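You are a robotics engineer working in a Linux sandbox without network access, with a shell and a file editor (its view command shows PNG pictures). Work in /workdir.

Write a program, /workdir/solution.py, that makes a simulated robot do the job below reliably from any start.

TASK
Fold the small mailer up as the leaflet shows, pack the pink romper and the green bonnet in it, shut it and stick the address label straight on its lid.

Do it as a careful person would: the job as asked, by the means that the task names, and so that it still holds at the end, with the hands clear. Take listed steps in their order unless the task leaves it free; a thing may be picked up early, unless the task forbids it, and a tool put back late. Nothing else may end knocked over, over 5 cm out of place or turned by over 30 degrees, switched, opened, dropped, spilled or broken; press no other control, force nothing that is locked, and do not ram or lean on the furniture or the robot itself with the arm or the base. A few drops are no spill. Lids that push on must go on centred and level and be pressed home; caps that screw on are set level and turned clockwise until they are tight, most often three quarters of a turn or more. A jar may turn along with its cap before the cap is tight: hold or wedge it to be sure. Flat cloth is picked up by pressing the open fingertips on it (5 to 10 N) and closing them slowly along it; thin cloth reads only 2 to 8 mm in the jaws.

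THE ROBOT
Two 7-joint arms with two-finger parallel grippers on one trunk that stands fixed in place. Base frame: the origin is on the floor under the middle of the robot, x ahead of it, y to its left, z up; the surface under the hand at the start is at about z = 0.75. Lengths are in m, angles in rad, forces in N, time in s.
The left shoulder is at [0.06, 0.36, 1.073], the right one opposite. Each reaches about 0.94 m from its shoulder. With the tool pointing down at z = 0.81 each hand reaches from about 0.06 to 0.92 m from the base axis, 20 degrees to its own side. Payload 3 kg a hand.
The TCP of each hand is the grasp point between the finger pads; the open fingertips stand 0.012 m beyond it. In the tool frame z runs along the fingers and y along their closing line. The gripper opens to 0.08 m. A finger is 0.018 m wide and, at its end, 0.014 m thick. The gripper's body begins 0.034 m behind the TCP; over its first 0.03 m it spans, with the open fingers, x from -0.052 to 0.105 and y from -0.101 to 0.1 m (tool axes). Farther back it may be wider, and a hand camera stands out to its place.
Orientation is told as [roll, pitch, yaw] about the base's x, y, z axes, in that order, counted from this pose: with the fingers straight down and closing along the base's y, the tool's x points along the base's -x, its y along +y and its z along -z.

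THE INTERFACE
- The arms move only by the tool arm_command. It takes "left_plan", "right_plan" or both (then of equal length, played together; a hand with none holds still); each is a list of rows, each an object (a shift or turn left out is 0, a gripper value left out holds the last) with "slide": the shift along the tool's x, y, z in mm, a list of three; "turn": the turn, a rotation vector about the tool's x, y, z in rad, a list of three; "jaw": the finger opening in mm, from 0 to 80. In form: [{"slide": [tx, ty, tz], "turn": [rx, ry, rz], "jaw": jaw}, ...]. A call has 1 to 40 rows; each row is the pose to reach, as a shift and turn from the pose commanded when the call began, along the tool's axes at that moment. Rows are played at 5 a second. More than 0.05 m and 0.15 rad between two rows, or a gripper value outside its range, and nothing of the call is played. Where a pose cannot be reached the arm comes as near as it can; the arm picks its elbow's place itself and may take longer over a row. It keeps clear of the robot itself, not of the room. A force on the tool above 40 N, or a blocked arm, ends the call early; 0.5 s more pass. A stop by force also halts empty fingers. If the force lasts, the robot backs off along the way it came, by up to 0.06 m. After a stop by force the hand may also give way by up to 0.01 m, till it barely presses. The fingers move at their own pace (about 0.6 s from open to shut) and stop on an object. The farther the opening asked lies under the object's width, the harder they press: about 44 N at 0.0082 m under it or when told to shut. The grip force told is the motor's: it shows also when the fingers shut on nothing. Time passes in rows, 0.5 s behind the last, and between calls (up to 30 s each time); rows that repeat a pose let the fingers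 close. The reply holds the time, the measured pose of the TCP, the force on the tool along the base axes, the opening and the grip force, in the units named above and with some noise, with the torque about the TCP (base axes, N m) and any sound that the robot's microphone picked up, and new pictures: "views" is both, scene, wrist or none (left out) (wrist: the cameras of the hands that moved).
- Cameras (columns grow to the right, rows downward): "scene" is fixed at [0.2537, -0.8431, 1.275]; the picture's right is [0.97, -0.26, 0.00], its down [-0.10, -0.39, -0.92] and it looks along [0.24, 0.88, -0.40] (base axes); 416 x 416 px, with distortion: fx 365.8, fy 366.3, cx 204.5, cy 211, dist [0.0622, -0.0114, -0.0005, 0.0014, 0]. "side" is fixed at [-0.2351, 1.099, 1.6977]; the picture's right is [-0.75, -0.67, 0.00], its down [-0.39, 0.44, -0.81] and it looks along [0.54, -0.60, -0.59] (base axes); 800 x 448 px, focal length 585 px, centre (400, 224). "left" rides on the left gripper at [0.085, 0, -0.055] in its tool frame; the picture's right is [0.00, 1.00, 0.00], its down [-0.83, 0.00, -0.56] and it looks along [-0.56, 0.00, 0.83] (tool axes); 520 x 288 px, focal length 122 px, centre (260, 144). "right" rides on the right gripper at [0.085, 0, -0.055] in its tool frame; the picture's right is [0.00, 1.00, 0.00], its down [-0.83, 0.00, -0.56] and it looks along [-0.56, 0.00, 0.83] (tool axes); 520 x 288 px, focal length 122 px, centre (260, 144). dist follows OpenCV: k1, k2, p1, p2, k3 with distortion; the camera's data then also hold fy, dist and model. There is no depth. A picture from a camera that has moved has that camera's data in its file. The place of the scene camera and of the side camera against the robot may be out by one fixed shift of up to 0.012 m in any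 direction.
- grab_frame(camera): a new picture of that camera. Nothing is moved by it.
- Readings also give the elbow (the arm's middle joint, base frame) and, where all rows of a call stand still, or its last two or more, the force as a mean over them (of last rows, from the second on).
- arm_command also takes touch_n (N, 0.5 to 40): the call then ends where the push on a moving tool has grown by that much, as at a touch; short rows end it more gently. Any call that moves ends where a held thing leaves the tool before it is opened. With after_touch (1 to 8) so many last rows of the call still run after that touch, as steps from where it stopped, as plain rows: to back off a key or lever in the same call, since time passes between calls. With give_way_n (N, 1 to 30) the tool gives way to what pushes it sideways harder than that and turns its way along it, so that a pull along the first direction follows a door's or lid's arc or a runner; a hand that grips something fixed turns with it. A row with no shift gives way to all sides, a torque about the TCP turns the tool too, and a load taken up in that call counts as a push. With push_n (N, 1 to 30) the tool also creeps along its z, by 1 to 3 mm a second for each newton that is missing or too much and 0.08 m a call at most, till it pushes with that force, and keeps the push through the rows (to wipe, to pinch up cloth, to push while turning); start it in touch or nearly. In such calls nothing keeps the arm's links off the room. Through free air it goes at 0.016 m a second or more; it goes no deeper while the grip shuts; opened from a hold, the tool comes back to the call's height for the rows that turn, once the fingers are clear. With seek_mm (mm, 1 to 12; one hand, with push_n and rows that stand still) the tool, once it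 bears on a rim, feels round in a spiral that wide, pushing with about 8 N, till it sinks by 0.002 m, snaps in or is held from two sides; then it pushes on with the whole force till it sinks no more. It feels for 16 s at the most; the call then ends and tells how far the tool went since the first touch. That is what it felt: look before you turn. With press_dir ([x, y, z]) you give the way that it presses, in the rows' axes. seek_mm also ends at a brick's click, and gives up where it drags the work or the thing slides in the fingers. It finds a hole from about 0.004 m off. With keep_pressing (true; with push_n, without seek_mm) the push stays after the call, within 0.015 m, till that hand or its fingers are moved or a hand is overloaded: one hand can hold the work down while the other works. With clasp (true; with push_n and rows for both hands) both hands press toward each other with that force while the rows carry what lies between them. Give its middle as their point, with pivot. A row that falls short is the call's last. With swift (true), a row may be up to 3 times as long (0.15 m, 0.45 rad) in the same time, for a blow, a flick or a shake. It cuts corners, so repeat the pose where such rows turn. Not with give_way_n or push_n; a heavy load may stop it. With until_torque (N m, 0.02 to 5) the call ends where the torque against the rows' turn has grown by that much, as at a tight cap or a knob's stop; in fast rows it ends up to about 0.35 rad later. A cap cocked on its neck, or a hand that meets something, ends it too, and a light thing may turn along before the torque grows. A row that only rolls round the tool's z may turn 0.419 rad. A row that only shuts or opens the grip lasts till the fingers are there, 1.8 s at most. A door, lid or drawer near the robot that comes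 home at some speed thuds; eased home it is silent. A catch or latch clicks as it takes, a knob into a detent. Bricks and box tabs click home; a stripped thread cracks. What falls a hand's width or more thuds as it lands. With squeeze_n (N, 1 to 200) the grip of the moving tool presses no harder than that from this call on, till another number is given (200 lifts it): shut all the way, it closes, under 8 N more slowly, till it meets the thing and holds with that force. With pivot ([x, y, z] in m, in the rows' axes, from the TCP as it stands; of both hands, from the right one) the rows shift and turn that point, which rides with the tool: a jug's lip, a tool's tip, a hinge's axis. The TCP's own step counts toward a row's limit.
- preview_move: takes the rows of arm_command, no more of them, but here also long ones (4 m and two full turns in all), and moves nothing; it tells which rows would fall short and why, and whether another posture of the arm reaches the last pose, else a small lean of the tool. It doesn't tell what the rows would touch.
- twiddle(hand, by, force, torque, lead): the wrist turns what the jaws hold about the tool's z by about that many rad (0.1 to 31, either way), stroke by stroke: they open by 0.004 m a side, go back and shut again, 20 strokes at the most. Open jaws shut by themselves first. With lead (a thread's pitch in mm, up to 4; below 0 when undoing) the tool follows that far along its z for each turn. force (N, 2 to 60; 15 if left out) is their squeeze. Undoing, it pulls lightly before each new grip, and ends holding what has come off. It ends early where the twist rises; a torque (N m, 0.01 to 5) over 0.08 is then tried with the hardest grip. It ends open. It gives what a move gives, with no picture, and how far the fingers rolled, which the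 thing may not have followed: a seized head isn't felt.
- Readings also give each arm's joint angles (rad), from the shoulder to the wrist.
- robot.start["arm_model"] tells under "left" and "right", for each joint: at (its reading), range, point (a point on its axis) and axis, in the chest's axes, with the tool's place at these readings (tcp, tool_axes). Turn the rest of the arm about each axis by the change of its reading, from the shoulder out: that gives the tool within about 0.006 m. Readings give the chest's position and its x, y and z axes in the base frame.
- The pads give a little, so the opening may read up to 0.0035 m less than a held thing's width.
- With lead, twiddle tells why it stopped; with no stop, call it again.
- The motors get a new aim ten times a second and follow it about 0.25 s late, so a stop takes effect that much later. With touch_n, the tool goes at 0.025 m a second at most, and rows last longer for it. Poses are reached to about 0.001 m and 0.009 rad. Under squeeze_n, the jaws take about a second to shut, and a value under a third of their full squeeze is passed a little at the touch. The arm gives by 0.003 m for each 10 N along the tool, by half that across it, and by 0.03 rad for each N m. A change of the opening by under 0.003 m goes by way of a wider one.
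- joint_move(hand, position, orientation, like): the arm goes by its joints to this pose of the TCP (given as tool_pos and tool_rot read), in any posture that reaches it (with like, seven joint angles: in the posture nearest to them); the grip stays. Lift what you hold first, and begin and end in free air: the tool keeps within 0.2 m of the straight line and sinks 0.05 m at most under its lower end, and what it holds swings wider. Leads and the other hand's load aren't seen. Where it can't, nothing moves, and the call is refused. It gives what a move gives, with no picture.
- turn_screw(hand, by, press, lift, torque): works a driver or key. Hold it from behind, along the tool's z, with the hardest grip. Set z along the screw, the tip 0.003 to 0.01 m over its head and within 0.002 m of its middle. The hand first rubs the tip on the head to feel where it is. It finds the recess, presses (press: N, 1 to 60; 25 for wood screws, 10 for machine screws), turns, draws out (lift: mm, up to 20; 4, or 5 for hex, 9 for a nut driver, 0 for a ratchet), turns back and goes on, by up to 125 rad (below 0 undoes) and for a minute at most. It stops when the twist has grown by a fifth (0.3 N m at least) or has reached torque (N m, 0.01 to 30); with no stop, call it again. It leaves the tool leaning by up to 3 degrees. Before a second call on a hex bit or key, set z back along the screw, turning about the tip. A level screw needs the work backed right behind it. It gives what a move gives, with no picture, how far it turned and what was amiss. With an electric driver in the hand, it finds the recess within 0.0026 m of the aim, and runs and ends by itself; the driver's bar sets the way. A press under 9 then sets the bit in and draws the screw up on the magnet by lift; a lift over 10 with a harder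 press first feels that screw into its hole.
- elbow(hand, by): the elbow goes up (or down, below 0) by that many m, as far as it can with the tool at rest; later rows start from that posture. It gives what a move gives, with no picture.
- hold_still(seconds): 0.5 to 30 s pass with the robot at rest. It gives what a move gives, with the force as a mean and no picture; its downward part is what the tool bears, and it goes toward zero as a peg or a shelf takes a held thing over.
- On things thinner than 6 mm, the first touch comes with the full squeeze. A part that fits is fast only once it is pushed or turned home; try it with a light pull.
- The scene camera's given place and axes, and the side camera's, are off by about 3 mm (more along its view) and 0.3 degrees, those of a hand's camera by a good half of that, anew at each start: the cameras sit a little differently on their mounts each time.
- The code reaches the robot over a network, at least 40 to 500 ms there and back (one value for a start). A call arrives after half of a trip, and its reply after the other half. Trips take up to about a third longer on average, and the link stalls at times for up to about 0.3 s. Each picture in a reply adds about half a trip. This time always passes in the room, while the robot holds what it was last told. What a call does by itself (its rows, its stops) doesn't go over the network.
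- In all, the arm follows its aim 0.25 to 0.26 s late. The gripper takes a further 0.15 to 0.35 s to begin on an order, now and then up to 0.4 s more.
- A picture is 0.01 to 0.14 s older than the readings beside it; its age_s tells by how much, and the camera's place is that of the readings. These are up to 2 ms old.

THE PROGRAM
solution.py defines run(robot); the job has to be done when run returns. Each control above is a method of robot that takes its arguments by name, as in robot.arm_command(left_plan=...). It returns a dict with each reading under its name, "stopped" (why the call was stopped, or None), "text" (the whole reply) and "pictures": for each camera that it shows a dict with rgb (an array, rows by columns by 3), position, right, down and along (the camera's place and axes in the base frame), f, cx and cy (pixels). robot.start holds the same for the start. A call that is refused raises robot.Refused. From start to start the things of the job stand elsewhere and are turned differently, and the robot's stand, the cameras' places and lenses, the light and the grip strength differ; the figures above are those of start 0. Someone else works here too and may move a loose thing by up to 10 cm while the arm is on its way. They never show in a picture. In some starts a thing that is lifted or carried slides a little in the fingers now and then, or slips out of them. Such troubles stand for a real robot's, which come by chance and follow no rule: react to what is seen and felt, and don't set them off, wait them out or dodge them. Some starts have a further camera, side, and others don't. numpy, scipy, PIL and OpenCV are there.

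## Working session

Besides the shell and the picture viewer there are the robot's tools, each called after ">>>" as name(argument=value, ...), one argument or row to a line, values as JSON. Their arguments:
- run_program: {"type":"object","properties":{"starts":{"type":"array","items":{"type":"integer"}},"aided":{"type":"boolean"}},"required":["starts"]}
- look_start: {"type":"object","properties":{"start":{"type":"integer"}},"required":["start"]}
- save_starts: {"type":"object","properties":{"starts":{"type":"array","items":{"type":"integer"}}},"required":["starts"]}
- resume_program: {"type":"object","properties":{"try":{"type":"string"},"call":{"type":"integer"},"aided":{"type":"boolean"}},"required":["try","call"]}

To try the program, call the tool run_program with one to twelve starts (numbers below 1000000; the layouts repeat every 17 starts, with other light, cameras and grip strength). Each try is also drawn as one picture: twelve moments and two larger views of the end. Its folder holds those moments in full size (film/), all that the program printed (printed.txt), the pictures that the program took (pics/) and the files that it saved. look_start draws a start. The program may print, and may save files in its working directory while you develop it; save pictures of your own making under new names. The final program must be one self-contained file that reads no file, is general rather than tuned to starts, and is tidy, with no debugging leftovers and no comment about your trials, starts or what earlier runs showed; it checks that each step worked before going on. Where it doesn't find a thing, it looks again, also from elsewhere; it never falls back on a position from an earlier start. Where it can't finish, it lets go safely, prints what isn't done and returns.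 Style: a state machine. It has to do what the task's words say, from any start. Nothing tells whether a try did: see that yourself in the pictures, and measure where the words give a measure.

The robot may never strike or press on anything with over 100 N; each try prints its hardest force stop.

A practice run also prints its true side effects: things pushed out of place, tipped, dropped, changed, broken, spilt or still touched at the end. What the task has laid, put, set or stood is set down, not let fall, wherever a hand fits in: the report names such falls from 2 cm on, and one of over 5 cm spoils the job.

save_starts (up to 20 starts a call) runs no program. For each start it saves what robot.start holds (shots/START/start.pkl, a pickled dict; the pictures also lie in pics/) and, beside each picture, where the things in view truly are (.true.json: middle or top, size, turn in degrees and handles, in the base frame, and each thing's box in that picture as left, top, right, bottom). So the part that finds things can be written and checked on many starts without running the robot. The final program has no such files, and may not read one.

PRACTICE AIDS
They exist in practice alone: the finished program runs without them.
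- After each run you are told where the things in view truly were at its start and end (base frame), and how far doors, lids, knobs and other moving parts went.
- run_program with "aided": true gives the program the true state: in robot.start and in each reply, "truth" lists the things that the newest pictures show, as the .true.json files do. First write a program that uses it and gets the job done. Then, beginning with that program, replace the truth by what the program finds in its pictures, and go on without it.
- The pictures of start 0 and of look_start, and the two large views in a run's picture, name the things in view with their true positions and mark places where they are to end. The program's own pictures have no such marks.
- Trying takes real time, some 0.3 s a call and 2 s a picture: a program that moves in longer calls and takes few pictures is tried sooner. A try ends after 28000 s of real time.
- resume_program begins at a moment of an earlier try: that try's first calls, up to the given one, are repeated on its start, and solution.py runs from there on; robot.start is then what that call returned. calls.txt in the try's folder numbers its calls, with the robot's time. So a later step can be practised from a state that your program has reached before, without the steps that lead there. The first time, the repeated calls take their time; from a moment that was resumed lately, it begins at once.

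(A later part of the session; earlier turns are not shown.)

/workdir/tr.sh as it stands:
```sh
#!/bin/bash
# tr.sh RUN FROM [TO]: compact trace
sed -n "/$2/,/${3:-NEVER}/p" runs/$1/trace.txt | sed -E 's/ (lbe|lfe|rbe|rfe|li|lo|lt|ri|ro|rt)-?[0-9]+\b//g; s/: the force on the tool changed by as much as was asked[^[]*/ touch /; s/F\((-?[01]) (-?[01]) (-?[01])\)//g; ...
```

```bash
cd /workdir; cat src/a_geometry.py src/d_fit.py
```

```text
"""Fold the small mailer, pack the romper and the bonnet, shut it and stick the address label on its lid.

Lengths are in mm and angles in degrees, except where the robot's own interface is called.
Every path is written for the left hand, in the frame of the thing that it works on, and is mirrored for the right.
"""
import math
import re
from collections import Counter
from contextlib import suppress
from functools import partial
from itertools import product
from typing import NamedTuple, Optional

import cv2
import numpy as np
from scipy.spatial.transform import Rotation

# ---------------------------------------------------------------------------------------------------- geometry

LEFT, RIGHT = 1, -1
SIDE = {LEFT: 'left', RIGHT: 'right'}
TABLE = 750.0
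DOWN = np.diag([-1.0, 1.0, -1.0])
FINGERTIP = (0, 0, 12)


def sin(angle):
    return math.sin(math.radians(angle))


def cos(angle):
    return math.cos(math.radians(angle))


def heading(x, y):
    return math.degrees(math.atan2(y, x))


def rot(axis, angle):
    if isinstance(axis, str):
        axis = np.eye(3)['xyz'.index(axis)]
    return Rotation.from_rotvec(np.asarray(axis, float) * math.radians(angle)).as_matrix()


def attitude(yaw=0.0, lean=0.0, tilt=0.0):
    """Tool axes of a hand that points down. Its top leans toward the robot and tilts toward its own side."""
    return rot('x', -tilt) @ rot('y', -lean) @ rot('z', yaw) @ DOWN


class Pose(NamedTuple):
    """A pose of a hand. With no jaw opening, the last one is kept."""
    tcp: np.ndarray
    axes: np.ndarray
    jaw: Optional[float] = None

    def shifted(self, x=0.0, y=0.0, z=0.0):
        return self._replace(tcp=self.tcp + (x, y, z))

    def opened(self, jaw):
        return self._replace(jaw=jaw)

    def turned(self, turn, centre):
        return Pose(centre + turn @ (self.tcp - centre), turn @ self.axes, self.jaw)

    def point(self, tip=FINGERTIP):
        return self.tcp + self.axes @ tip


def tip_at(point, axes, jaw=None, tip=FINGERTIP):
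    """The pose that puts the tool's point `tip` at `point`."""
    return Pose(np.asarray(point, float) - axes @ tip, axes, jaw)


def against(point, normal, axes, jaw=0.0, finger=0):
    """The pose that sets the leading corner of the shut fingertips, or of one finger (+1, -1), on a face."""
    across = (finger * (jaw / 2 + 1.3), finger * (jaw / 2 + 15)) if finger else (-15, 15)
    corners = np.array([(x, y, 12.0) for x in (-9, 9) for y in across])
    height = corners @ axes.T @ normal
    share = np.exp((height.min() - height) / 2.5)
    share /= share.sum()
    return tip_at(point + np.asarray(normal) * (share @ height - height.min()), axes, jaw, share @ corners)


class Frame:
    """A level frame on the table, given in the robot's base frame."""

    def __init__(self, x=0.0, y=0.0, yaw=0.0):
        self.x, self.y, self.yaw = x, y, yaw

    @property
    def origin(self):
        return np.array([self.x, self.y, TABLE])

    @property
    def axes(self):
        return rot('z', self.yaw)

    def to_base(self, points):
        return self.origin + np.asarray(points, float) @ self.axes.T

    def from_base(self, points):
        return (np.asarray(points, float) - self.origin) @ self.axes

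    def pose_to_base(self, side, pose):
        mirror = np.diag([1.0, side, 1.0])
        return Pose(self.to_base(mirror @ pose.tcp), self.axes @ mirror @ pose.axes @ mirror, pose.jaw)

    def pose_from_base(self, side, pose):
        mirror = np.diag([1.0, side, 1.0])
        return Pose(mirror @ self.from_base(pose.tcp), mirror @ self.axes.T @ pose.axes @ mirror, pose.jaw)


# -------------------------------------------------------------------------------------------------- the mailer
# Its frame lies under the middle of its floor, with x toward the lid.

CARD = 2.5
HALF_DEPTH, HALF_WIDTH, WALL, LID, TUCK = 48.5, 103.3, 65.0, 93.5, 59.0
FRONT_EDGE = -HALF_DEPTH - WALL
BLANK_REACH = 238.5


def rectangle(x0, x1, y0, y1):
    return [(x0, y0), (x1, y0), (x1, y1), (x0, y1)]


def blank_panels():
    """name: (parent, a point on the hinge, outward direction, outline), all as the blank lies flat."""
    notch = [(-113.5, 10.5), (-106, 7.5), (-103, 0), (-106, -7.5), (-113.5, -10.5)]
    corner = [(246, 87), (256, 84.3), (263.3, 77), (266, 67)]
    ear = [(51.5, 100), (111, 100), (111, 119), (95.5, 144), (54.5, 144), (51.5, 140)]
    wing = [(115, 91.5), (200, 91.5), (181, 147.5), (156, 147.5), (141, 135.5), (128, 121), (119.5, 106.5)]
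    panels = {
        'floor': (None, (0, 0), (1, 0), rectangle(-48.5, 48.5, -103.3, 103.3)),
        'front': ('floor', (-48.5, 0), (-1, 0), [(-48.5, -100), (-48.5, 100), (-113.5, 100), *notch, (-113.5, -100)]),
        'back': ('floor', (48.5, 0), (1, 0), rectangle(48.5, 113.5, -100, 100)),
        'lid': ('back', (113.5, 0), (1, 0), rectangle(113.5, 207, -91.5, 91.5)),
        'tuck': ('lid', (207, 0), (1, 0), [(207, 87), *corner, *[(x, -y) for x, y in corner[::-1]], (207, -87)]),
    }
    for side, word in SIDE.items():
        for name, parent, hinge, outline in (
                ('front ear', 'front', 100, [(-x, y) for x, y in ear]),
                ('back ear', 'back', 100, ear),
                ('wing', 'lid', 91.5, wing),
                ('outer', 'floor', 103.3, rectangle(-49.5, 49.5, 103.3, 168.3)),
                ('top', word + ' outer', 168.3, rectangle(-45.5, 45.5, 168.3, 175.3)),
                ('inner', word + ' top', 175.3, [(-45.5, 175.3), (45.5, 175.3), (42.5, 238.5), (-42.5, 238.5)])):
            panels[f'{word} {name}'] = (parent, (0, side * hinge), (0, side), [(x, side * y) for x, y in outline])
    return panels


PANELS = blank_panels()


class Mailer(Frame):
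    """Where the mailer is and how far each crease is folded. 'floor' is its rocking back about the back crease."""

    def __init__(self, x=0.0, y=0.0, yaw=0.0, folds=()):
        super().__init__(x, y, yaw)
        self.folds = {**dict.fromkeys(PANELS, 0.0), **dict(folds)}

    def copy(self):
        return Mailer(self.x, self.y, self.yaw, self.folds)

    def panel_places(self):
        """name: (turn, shift), which carry a point of the flat blank to its place in the base frame."""
        places = {None: (self.axes, self.origin)}
        for name, (parent, hinge, outward, _) in PANELS.items():
            if parent is None:
                fold, hinge = rot('y', self.folds[name]), (HALF_DEPTH, 0)
            else:
                fold = rot((outward[1], -outward[0], 0), self.folds[name])
            pivot = np.array([*hinge, CARD / 2])
            turn, shift = places[parent]
            places[name] = (turn @ fold, turn @ (pivot - fold @ pivot) + shift)
        del places[None]
        return places
# ------------------------------------------------------------------------------ fitting the mailer to pictures

def along_outline(outline, spacing=5.0):
    """Points round a panel's outline, on its lower and upper face, and the outline's direction at each."""
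    corners = np.array(outline, float)
    points, directions = [], []
    for start, end in zip(corners, np.roll(corners, -1, 0)):
        length = np.linalg.norm(end - start)
        for share in np.linspace(0, 1, math.ceil(length / spacing), endpoint=False):
            points.append(start + share * (end - start))
            directions.append((end - start) / length * (share > 0))
    flat = np.zeros((len(points), 1))
    return np.array([np.hstack([points, flat]), np.hstack([points, flat + CARD]), np.hstack([directions, flat])])


OUTLINES = {name: along_outline(panel[3]) for name, panel in PANELS.items()}
OUTLINE_ENDS = np.cumsum([outline.shape[1] for outline in OUTLINES.values()])
PLACE = ('x', 'y', 'yaw')


def outline_points(mailer):
    """The lower points, the upper points and the directions of all outlines, in the base frame."""
    places = mailer.panel_places()
    return np.hstack([outline @ places[name][0].T + np.outer((1, 1, 0), places[name][1])[:, None]
                      for name, outline in OUTLINES.items()])


def varied(mailer, names, changes):
    mailer = mailer.copy()
    for name, change in zip(names, changes):
        if name in PLACE:
            setattr(mailer, name, getattr(mailer, name) + change)
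        else:
            mailer.folds[name] += change
    return mailer


def silhouette(view, points):
    mask = np.zeros(view.shape, np.uint8)
    for face in view.project(points[:2]):
        for pixels in np.split(face, OUTLINE_ENDS[:-1]):
            paint(mask, pixels[np.isfinite(pixels[:, 0])])
    return mask


def overlap(mailer, views):
    """Card less table within the silhouettes, as a share of all the card in view."""
    points = outline_points(mailer)
    covered = sum(float(view.evidence[silhouette(view, points) > 0].sum()) for view in views)
    return covered / max(500.0, sum(float(view.card.sum()) for view in views))


def mismatch(mailer, views):
    """Table well inside the silhouettes and lit card well outside, as a share of all the card in view."""
    points, wrong, card = outline_points(mailer), 0, 0
    for view in views:
        mask, brush = silhouette(view, points), np.ones((5, 5), np.uint8)
        around = cv2.dilate(mask, np.ones((41, 41), np.uint8)) > cv2.dilate(mask, brush)
        wrong += np.sum(view.table & (cv2.erode(mask, brush) > 0)) + np.sum(view.lit_card & around)
        card += np.sum(view.card & (mask > 0))
    return wrong / card if card > 500 else 1.0


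def search(mailer, views, spreads):
    """Shifts and folds the mailer, in ever smaller steps, till it covers the card in the pictures best."""
    names, scale = list(spreads), np.array(list(spreads.values()), float)

    def worth(changes):
        return overlap(varied(mailer, names, changes * scale), views) - 0.001 * changes @ changes

    best = np.zeros(len(names))
    top = worth(best)
    for step in (1.0, 0.5, 0.25, 0.12, 0.06):
        for _ in range(5):
            before = top
            for way in np.vstack([np.eye(len(names)), -np.eye(len(names))]):
                value = worth(best + step * way)
                if value > top:
                    best, top = best + step * way, value
            if top == before:
                break
    return varied(mailer, names, best * scale)


def edge_matches(view, points, reach):
    """Where the silhouette's edges are in the picture: face and number of each point, its pixel and normal."""
    lower, upper, ahead = view.project(np.stack([points[0], points[1], points[0] + points[2]]))
    along = ahead - lower
    length = np.linalg.norm(along, axis=1)
    with np.errstate(invalid='ignore'):
        chosen = np.flatnonzero((length > 0.12) & np.isfinite(upper[:, 0]) & (abs(lower - view.centre) < view.centre).all(1))
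    if not len(chosen):
        return chosen, chosen, np.zeros((0, 2)), np.zeros((0, 2))
    normal = along[chosen, ::-1] * (1, -1) / length[chosen, None]
    chosen, normal = np.tile(chosen, 2), np.vstack([normal, -normal])
    face = (np.sum((upper - lower)[chosen] * normal, 1) > 0).astype(int)
    pixel = np.stack([lower, upper])[face, chosen]

    def across(image, start, offsets):
        return sample(image, start[:, None] + np.asarray(offsets)[..., None] * normal[:, None])

    inside = across(silhouette(view, points).astype(np.float32), pixel, [-3, 1.5, 3, 4.5])
    offsets = np.arange(-reach - 4, reach + 5)
    card, table = (across(mask.astype(np.float32), pixel, offsets) for mask in (view.card, view.table))
    count = 2 * reach + 1
    steps = np.minimum(card[:, :count] + card[:, 1:count + 1] + card[:, 2:count + 2],
                       table[:, 6:count + 6] + table[:, 7:count + 7] + table[:, 8:]) / 3
    good = (inside[:, 0] > 0.9) & (inside[:, 1:].max(1) < 0.3) & (steps.max(1) > 0.85)
    weight = np.where(steps > 0.85, np.exp(-(offsets[4:-4] / reach) ** 2), 1e-9)
    found = pixel + normal * ((weight @ offsets[4:-4]) / weight.sum(1))[:, None]
    for _ in range(2):
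        colours = across(view.rgb, found, np.arange(-3.5, 3.6, 0.5))
        inner, outer = colours[:, :3].mean(1), colours[:, -3:].mean(1)
        contrast = np.sum((inner - outer) ** 2, 1) + 1e-6
        share = np.einsum('nkc,nc->nk', colours[:, 3:-3] - outer[:, None], inner - outer) / contrast[:, None]
        found = found + normal * np.clip((share.sum(1) - 4.5) * 0.5, -1.5, 1.5)[:, None]
    shaded = outer[:, 1] < 0.65 * view.table_brightness
    good &= (contrast > 15 ** 2) & ~shaded
    return face[good], chosen[good], found[good], normal[good]


def fit_edges(mailer, views, spreads, mount_spreads=None):
    """Least squares on the silhouette's edges. With mount_spreads, the cameras' mounts are corrected too.

    Returns the mailer and how uncertain each fitted number still is."""
    names, cameras = list(spreads), sorted(mount_spreads or ())
    scale = np.concatenate([list(spreads.values()), *[mount_spreads[camera] for camera in cameras]])
    mounts = {view.camera: view.mount for view in views}
    changes = np.zeros(len(scale))
    for reach in (9, 6, 4, 3, 2):
        now = varied(mailer, names, changes)
        points = outline_points(now)
        nudged = [outline_points(varied(now, [name], [0.1])) for name in names]
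        normal_matrix, pull = np.diag(scale ** -2.0), -changes / scale ** 2
        for view in views:
            face, chosen, found, normal = edge_matches(view, points, reach)
            pixel = view.project(points[face, chosen])
            slopes = np.zeros((len(scale), len(chosen), 2))
            for k, moved in enumerate(nudged):
                slopes[k] = view.project(moved[face, chosen]) - pixel
            if view.camera in cameras:
                first = len(names) + 6 * cameras.index(view.camera)
                for k in range(6):
                    slopes[first + k] = view.project(points[face, chosen], view.mount + 0.1 * np.eye(6)[k]) - pixel
            slopes = np.nan_to_num(np.sum(slopes * normal, -1) / 0.1)
            error = np.sum((found - pixel) * normal, 1)
            weight = 0.5 / (1 + (3 * error / reach) ** 2)
            normal_matrix += slopes * weight @ slopes.T
            pull += slopes * weight @ error
        step = np.linalg.solve(normal_matrix, pull)
        changes += step
        for k, camera in enumerate(cameras):
            mounts[camera] += step[len(names) + 6 * k:][:6]
    doubt = np.sqrt(np.diag(np.linalg.inv(normal_matrix)))
    return varied(mailer, names, changes), dict(zip(names, doubt))
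```

```bash
cd /workdir; grep -n "fit_edges" src/*.py dev/harness.py mock.py; python3 build.py final; python3 -m pyflakes solution.py; awk 'length>120 {print FILENAME": "FNR": "length}' src/*.py; python3 - <<'E'
import re,ast
s=open('/workdir/solution.py').read()
t=ast.parse(s)
names=set()
for n in ast.walk(t):
    if isinstance(n,(ast.FunctionDef,ast.ClassDef)): names.add(n.name)
    if isinstance(n,ast.Name) and isinstance(n.ctx,ast.Store): names.add(n.id)
    if isinstance(n,ast.Attribute) and isinstance(n.ctx,ast.Store): names.add(n.attr)
    if isinstance(n,ast.arg): names.add(n.arg)
    if isinstance(n,ast.alias): names.add((n.asname or n.name))
print([n for n in names if len(re.findall(r'\b'+re.escape(n)+r'\b',s))<2])
E
ls runs/081_start76 runs/081_start76/film
```

```text
src/d_fit.py:122:def fit_edges(mailer, views, spreads, mount_spreads=None):
src/f_eyes.py:28:        blank, _ = fit_edges(blank, views, MOVED)
src/f_eyes.py:35:        blank, _ = fit_edges(blank, views, MOVED, MOUNT_SPREADS)
src/f_eyes.py:45:            mailer, _ = fit_edges(rough, views, {**SETTLED, **folds})
src/c_views.py: 48: 121
src/d_fit.py: 91: 125
src/h_job.py: 209: 124
src/h_job.py: 229: 130
src/h_job.py: 375: 123
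src/h_job.py: 387: 124
src/i_job2.py: 155: 125
src/i_job2.py: 216: 125
src/i_job2.py: 219: 122
src/i_job2.py: 235: 121
['TUCK']
runs/081_start76:
calls.txt
film
film.png
joints.txt
looks.pkl
pics
printed.txt
solution.py
states.json
trace.txt

runs/081_start76/film:
00_0s.png
01_23s.png
02_89s.png
03_121s.png
04_197s.png
05_300s.png
06_429s.png
07_541s.png
08_618s.png
09_686s.png
10_825s.png
11_882s.png
python3.13: No module named pyflakes
```

```bash
cd /workdir; W=220 ./tr.sh 081_start76 "== shut" | cut -c1-190 | grep -v "lfa" | head -90
```

```text
== shut call 308 t=686 wall 1781
309 t689 park:1046 joint_move l(-34.1 233.4 257.7)w0.0  [lfe89 lw84 LID-1 rw90 tu59 box(550 -28 0) y0 t0]
310 t691 park:1046 joint_move r(-29.3 -220.6 258.3)w0.3  [lfe89 lw84 rw90 tu59 box(550 -28 0) y0 t0]
311 t695 shut:1532  R(-66.7 -112.0 93.0)w80.2  [ba89 fr89 lw84 LID-1 rw90 tu59 box(550 -28 0) y0 t0]
312 t696 shut:1533  R(-66.0 -114.4 83.3)F(-0 1 3)w79.5
313 t698 shut:1534  R(-64.9 -114.1 79.1)F(-7 -1 22)w77.1  [ba89 fr89 lw84 LID-1 rw90 tu59 box(550 -28 1) y0 t0]
314 t702 shut:1536  L(49.9 -0.2 180.0)w46.3 r(-64.8 -114.6 78.8)F(-6 -0 23)w77.0
315 t706 shut:1537  L(18.7 1.2 147.1)F(0 1 3)w46.6 r(-64.6 -114.4 78.7)F(-7 -0 23)w77.0  [ba91 fr89 lw84 LID9 rw90 tu85 box(550 -28 0) y0 t0]
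316 t707 shut:1539  L(17.9 0.8 139.7)F(-0 2 4)w46.7 r(-64.5 -114.5 78.7)F(-5 0 23)w77.0  [ba91 fr89 lw84 LID10 rw90 tu96 box(550 -28 0) y0 t0]
317 t709 shut:1540  L(12.4 0.5 130.8)w47.9 r(-64.4 -114.5 78.7)F(-6 1 22)w77.0  [ba91 fr89 lw84 LID10 rw90 tu110 box(550 -28 1) y0 t0]
318 t710 shut:1541  L(13.5 0.4 131.8)F(2 0 1)w34.6 r(-64.3 -114.5 78.6)F(-6 -0 23)w77.4 STOP stopped in row 2 (left hand): the held thing left the tool; the commanded pose is now the measure
319 t712 shut:1541  L(11.8 0.1 131.1)F(3 -0 1)w35.0 r(-64.1 -114.2 78.7)F(-5 1 22)w77.4  [ba91 fr89 lw84 LID14 rw90 tu119 box(548 -27 1) y1 t0]
320 t715 shut:1542  L(-24.1 -1.0 92.2)F(-0 -0 3)w36.0 r(-63.4 -114.0 78.4)F(-6 1 24)w77.1  [ba91 fr89 lw88 LID57 rw90 tu118 box(547 -27 0) y2 t0]
321 t718 shut:1543  L(-33.6 0.2 78.5)w35.5 r(-63.1 -114.0 78.2)F(-5 0 24)w77.0 STOP stopped in row 8 (left hand): the held thing left the tool; the commanded pose is now the measured one  [b
322 t720 shut:1543  L(-33.6 0.5 75.2)F(-0 1 3)w35.0 r(-63.2 -114.1 78.3)F(-4 1 24)w77.2  [ba91 fr89 lw89 LID86 rw90 tu94 box(547 -27 0) y2 t0]
323 t721 shut:1545  L(-33.7 0.2 68.9)F(-3 2 10)w34.2 r(-63.2 -114.2 78.4)F(-5 0 24)w77.1  [ba91 fr89 lw89 LID92 rw90 tu87 box(547 -27 0) y2 t0]
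324 t752 shut:1546 hold_still l(-32.7 -0.4 69.0)F(-2 2 12)w34.7 r(-62.5 -115.2 78.0)F(-3 -1 22)w77.7  [ba91 fr89 lw89 LID92 rw90 tu87 box(548 -27 0) y2 t0]
325 t753 shut:1547  L(-34.7 0.5 78.2)w35.2 r(-62.4 -115.0 77.7)F(-2 -1 23)w77.9  [ba91 fr89 lw89 LID92 rw90 tu88 box(548 -27 0) y2 t0]
326 t755 shut:1548  L(-33.8 21.7 189.6)w35.2 r(-62.3 -115.1 77.6)F(-4 -1 24)w77.9  [ba91 fr89 lw89 LID92 rw90 tu88 box(548 -27 1) y2 t0]
327 t756 shut:1549  R(-66.5 -113.7 83.9)w80.2  [ba91 fr89 lw89 LID92 rw90 tu88 box(547 -26 0) y2 t0]
328 t758 shut:1550  R(-67.9 -162.7 191.0)w80.2  [ba91 fr89 lw89 LID92 tu88 box(547 -26 0) y2 t0]
329 t760 park:1046 joint_move l(-33.6 234.5 257.8)w35.2  [ba91 fr89 LID92 rw90 tu88 box(547 -26 0) y2 t0]
330 t764 park:1046 joint_move r(-28.4 -220.5 258.0)w80.2  [lbe89 lw89 rw90 box(547 -26 0) y2 t0]
   LOOK 332 0.7s err(-0.9 1.8 -0.5) mis 0.000/0.000 fr+4 LID+3  true(546.9 -26.0 2.2) fr89 lw89 LID92 rw90 box(547 -26 0) y2 t0
== pick_label call 334 t=766 wall 1915
335 t769 park:1046 joint_move r(-32.0 -219.1 258.3)w0.1  [ba91 lw89 LID92 box(547 -26 0) y2 t0 lab(387 -438 75) y-14 t0]
336 t770 seek_label:1567  R(57.5 29.6 230.7)w0.1  [ba91 fr89 lw89 LID92 tu88 box(547 -26 0) y2 t0 lab(387 -438 75) y-14 t0]
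   LABEL got [  8.8 -12.2 -15. ] true ([10.3, -12.4, 75.0], -14.0, 0)
338 t775 seek_label:1571  R(52.3 -2.5 150.0)w0.1  [ba91 lw89 LID92 box(547 -26 0) y2 t0 lab(387 -438 75) y-14 t0]
   LABEL got [0.2 0.2 0. ] true ([1.5, 0.2, 75.0], 1.0, 0)
340 t778 pick_label:1582 joint_move r(93.7 168.0 288.0)w0.1  [ba91 fr89 lw89 LID92 tu88 box(547 -26 0) y2 t0 lab(387 -438 75) y-14 t0]
341 t0 pick_label:1587 preview_move every row is in reach
342 t781 pick_label:1591  R(-35.7 -45.9 96.8)w34.0  [ba91 fr89 lw89 LID92 tu88 box(547 -26 0) y2 t0 lab(387 -438 75) y-14 t0]
   LABEL got [0.2 1.  0.5] true ([1.3, -0.0, 75.0], 1.0, 0)
344 t783 pick_label:1595  R(-33.6 -7.1 74.2)w34.0
345 t784 pick_label:1596  R(-32.6 -9.3 77.4)w24.0  [ba91 fr89 lw89 LID92 tu88 box(547 -26 0) y2 t0 lab(387 -438 77) y-14 t0]
346 t787 pick_label:1597  R(-33.7 -9.3 108.9)w0.2  [ba91 fr89 lw89 LID92 tu88 box(547 -26 0) y2 t0 lab(386 -435 97) y-9 t40]
347 t789 pick_label:1598  R(-33.1 -10.3 173.7)w0.2  [ba91 fr89 lw89 LID92 tu88 box(547 -26 0) y2 t0 lab(386 -439 158) y-7 t54]
== lay_label call 347 t=789 wall 1945
348 t790 lay_label:1625  L(39.7 138.2 133.4)w0.0  [ba91 fr89 lw89 LID92 tu88 box(547 -26 0) y2 t0 lab(386 -439 158) y-7 t54]
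349 t793 lay_label:1626  R(-27.6 1.1 175.8)w0.2  [ba91 fr89 lw89 LID92 tu88 box(547 -26 0) y2 t0 lab(552 -15 161) y10 t53]
350 t795 lay_label:1631  R(-29.1 0.3 120.4)w0.2  [ba91 fr89 lw89 LID92 tu88 box(547 -26 0) y2 t0 lab(551 -15 106) y10 t53]
   LABEL got [ 2.2 -2.6  4.5] true ([2.9, -2.6, -1.3], 8.4, 53)
352 t796 lay_label:1631  R(-33.2 2.6 116.4)w0.2  [ba91 fr89 lw89 LID92 tu88 box(547 -26 0) y2 t0 lab(548 -14 104) y3 t53]
   LABEL got [-0.4 -0.  -0.5] true ([0.7, 0.3, -0.8], 1.6, 53)
354 t798 lay_label:1638  L(41.1 278.0 240.3)w0.0  [ba91 fr89 lw89 LID92 tu88 box(547 -26 0) y2 t0 lab(548 -14 104) y3 t53]
355 t802 lay_label:1639  R(-33.2 -6.2 94.6)w0.2  [ba91 fr89 lw89 LID92 tu88 box(547 -26 0) y2 t0 lab(548 -21 88) y2 t43]
356 t806 lay_label:1640  R(-32.7 -6.3 69.7)w0.2 STOP stopped in row 21 (right hand) touch [ba87 fr89 lw89 LID96 tu84 box(544 -26 0) y2 t0 lab(548 -21 75) y1 t3]
357 t808 lay_label:1643  R(-32.2 -6.5 69.3)F(-1 -1 9)w0.2  [ba87 fr89 lw89 LID96 tu83 box(544 -26 0) y2 t0 lab(549 -21 75) y1 t3]
358 t810 lay_label:1646  R(-32.8 -10.8 66.6)F(0 -0 7)w8.6  [ba87 fr89 lw89 LID96 tu83 box(544 -32 0) y3 t0 lab(549 -26 74) y3 t3]
359 t811 lay_label:1646  R(-32.6 -13.6 66.7)F(1 1 8)w16.2  [ba87 fr89 lw89 LID96 tu83 box(545 -31 0) y3 t0 lab(549 -25 74) y3 t3]
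360 t813 lay_label:1646  R(-32.1 -19.0 67.4)F(2 0 7)w25.0  [ba87 fr89 lw89 LID96 tu83 box(545 -32 0) y3 t0 lab(550 -26 70) y3 t3]
361 t816 lay_label:1646  R(-32.6 -35.1 69.5)F(0 2 8)w60.2  [ba87 fr89 lw89 LID96 tu83 box(545 -29 0) y3 t0 lab(549 -24 66) y3 t3]
362 t818 lay_label:1648  R(-32.8 -67.2 166.6)w59.9  [ba87 fr89 lw89 LID96 tu83 box(545 -30 0) y4 t0 lab(549 -25 66) y3 t3]
== rub_label call 362 t=818 wall 2017
363 t821 park:1046 joint_move r(-32.4 -219.0 257.9)w59.9  [lbe89 lw89 LID96 box(545 -30 0) y4 t0 lab(549 -25 66) y3 t3]
364 t823 park:1046 joint_move l(-19.0 232.9 257.8)w0.0  [fr89 lw89 LID96 box(545 -30 0) y4 t0 lab(549 -25 66) y3 t3]
   LOOK 366 0.7s err(1.8 0.9 -0.9) mis 0.000/0.000 LID-2  true(544.6 -30.0 3.6) fr89 lw89 LID96 rw90 box(545 -30 0) y4 t0
   LABEL got [ 2.8  4.2 -0.5] true ([2.8, 4.0, 66.0], 0.2, 3)
370 t828 rub_label:1660  R(-19.7 -288.2 232.9)w0.0  [fr89 lw89 LID96 tu83 box(545 -30 0) y4 t0 lab(549 -25 66) y3 t3]
371 t829 rub_label:1662  L(31.5 -0.6 131.6)w0.0  [ba87 fr89 lw89 LID96 rw90 tu83 box(545 -30 0) y4 t0 lab(549 -25 66) y3 t3]
372 t831 rub_label:1664  L(33.0 2.7 84.7)w0.0
373 t833 rub_label:1665  L(31.6 0.0 68.3)w0.0 STOP stopped in row 8 (left hand) touch 
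374 t834 rub_label:1666  L(31.5 0.0 68.2)F(-1 3 9)w0.0  [ba87 fr89 lw89 LID96 rw90 tu83 box(545 -30 1) y4 t0 lab(549 -25 66) y3 t3]
375 t835 rub_label:1667  L(32.0 0.6 81.4)w0.0  [ba87 fr89 lw89 LID96 rw90 tu83 box(545 -30 0) y4 t0 lab(549 -25 66) y3 t3]
376 t837 rub_label:1664  L(11.8 -0.2 76.7)w0.0
377 t838 rub_label:1665  L(10.5 -0.8 67.4)w0.0 STOP stopped in row 6 (left hand) touch [ba87 fr89 lw89 LID96 rw90 tu83 box(545 -30 0) y4 t0 lab(550 -26 66) y3 t3]
378 t840 rub_label:1666  L(10.9 -0.9 67.2)F(-0 0 9)w0.0  [ba86 fr89 lw89 LID96 rw90 tu83 box(545 -30 0) y4 t0 lab(550 -26 66) y3 t3]
379 t841 rub_label:1667  L(10.7 -0.4 80.4)w0.0
380 t842 rub_label:1664  L(-8.8 0.6 76.3)w0.0  [ba86 fr89 lw89 LID96 rw90 tu83 box(545 -30 0) y4 t0 lab(550 -26 66) y3 t3]
381 t844 rub_label:1665  L(-10.7 1.5 66.4)w0.0 STOP stopped in row 6 (left hand) touch 
382 t846 rub_label:1666  L(-9.8 1.2 66.0)F(-1 3 7)w0.0  [ba86 fr89 lw89 LID97 rw90 tu82 box(545 -31 0) y4 t0 lab(551 -26 66) y3 t3]
383 t846 rub_label:1667  L(-11.0 1.4 78.9)w0.0  [ba86 fr89 lw89 LID96 rw90 tu83 box(545 -31 0) y4 t0 lab(551 -26 67) y3 t2]
384 t848 rub_label:1664  L(-31.4 0.2 77.3)w0.0  [ba86 fr89 lw89 LID96 rw90 tu83 box(545 -31 0) y4 t0 lab(551 -26 67) y3 t2]
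385 t850 rub_label:1665  L(-30.6 -0.3 65.5)w0.0 STOP stopped in row 6 (left hand) touch [ba86 fr89 lw89 LID97 rw90 tu82 box(545 -31 0) y4 t0 lab(551 -26 66) y3 t3]
386 t851 rub_label:1666  L(-30.5 -0.4 65.2)F(-2 3 9)w0.0
387 t852 rub_label:1667  L(-31.7 -0.2 77.4)w0.0
388 t853 rub_label:1664  L(31.5 0.1 75.7)w29.0  [ba86 fr89 lw89 LID97 rw90 tu82 box(545 -31 0) y4 t0 lab(551 -26 66) y3 t3]
389 t855 rub_label:1665  L(30.9 -0.6 68.3)w28.9 STOP stopped in row 6 (left hand) touch [ba86 fr89 lw89 LID96 rw90 tu83 box(545 -31 0) y4 t0 lab(551 -26 66) y3 t2]
390 t857 rub_label:1666  L(31.4 -0.1 68.1)F(-1 2 10)w28.9  [ba86 fr89 lw89 LID96 rw90 tu83 box(545 -31 1) y4 t1 lab(552 -26 67) y3 t1]
391 t858 rub_label:1667  L(30.8 1.1 80.4)w29.3  [ba86 fr89 lw89 LID96 rw90 tu83 box(545 -31 0) y4 t0 lab(551 -26 66) y3 t2]
392 t859 rub_label:1664  L(9.4 2.8 77.5)w29.3  [ba86 fr89 lw89 LID96 rw90 tu83 box(545 -31 0) y4 t0 lab(551 -26 66) y3 t2]
393 t861 rub_label:1665  L(8.9 0.6 67.4)w29.3 STOP stopped in row 6 (left hand) touch [ba86 fr89 lw89 LID97 rw90 tu82 box(545 -31 0) y4 t0 lab(551 -26 66) y3 t3]
394 t862 rub_label:1666  L(9.6 0.2 67.1)F(-3 3 10)w29.3  [ba86 fr89 lw89 LID97 rw90 tu82 box(545 -31 1) y4 t0 lab(552 -26 66) y3 t3]
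395 t863 rub_label:1667  L(8.4 0.9 81.7)w28.8  [ba86 fr89 lw89 LID96 rw90 tu83 box(545 -31 0) y4 t0 lab(551 -26 67) y3 t1]
396 t864 rub_label:1664  L(-10.9 1.1 78.9)w28.8  [ba86 fr89 lw89 LID96 rw90 tu83 box(545 -31 0) y4 t0 lab(551 -26 67) y3 t1]
397 t866 rub_label:1665  L(-10.0 -1.1 66.8)w28.8 STOP stopped in row 7 (left hand) touch [ba85 fr89 lw89 LID97 rw90 tu82 box(546 -31 0) y4 t0 lab(552 -26 66) y3 t2]
398 t868 rub_label:1666  L(-10.9 -0.8 65.9)F(-3 2 8)w28.8  [ba86 fr89 lw89 LID97 rw90 tu82 box(545 -30 0) y4 t0 lab(551 -26 66) y3 t3]
399 t869 rub_label:1667  L(-10.5 0.4 78.8)w28.9  [ba86 fr89 lw89 LID97 rw90 tu82 box(545 -30 0) y4 t0 lab(551 -25 66) y3 t3]
400 t870 rub_label:1664  L(-31.2 1.7 76.3)w28.9  [ba86 fr89 lw89 LID97 rw90 tu82 box(545 -30 0) y4 t0 lab(551 -25 66) y3 t3]
```

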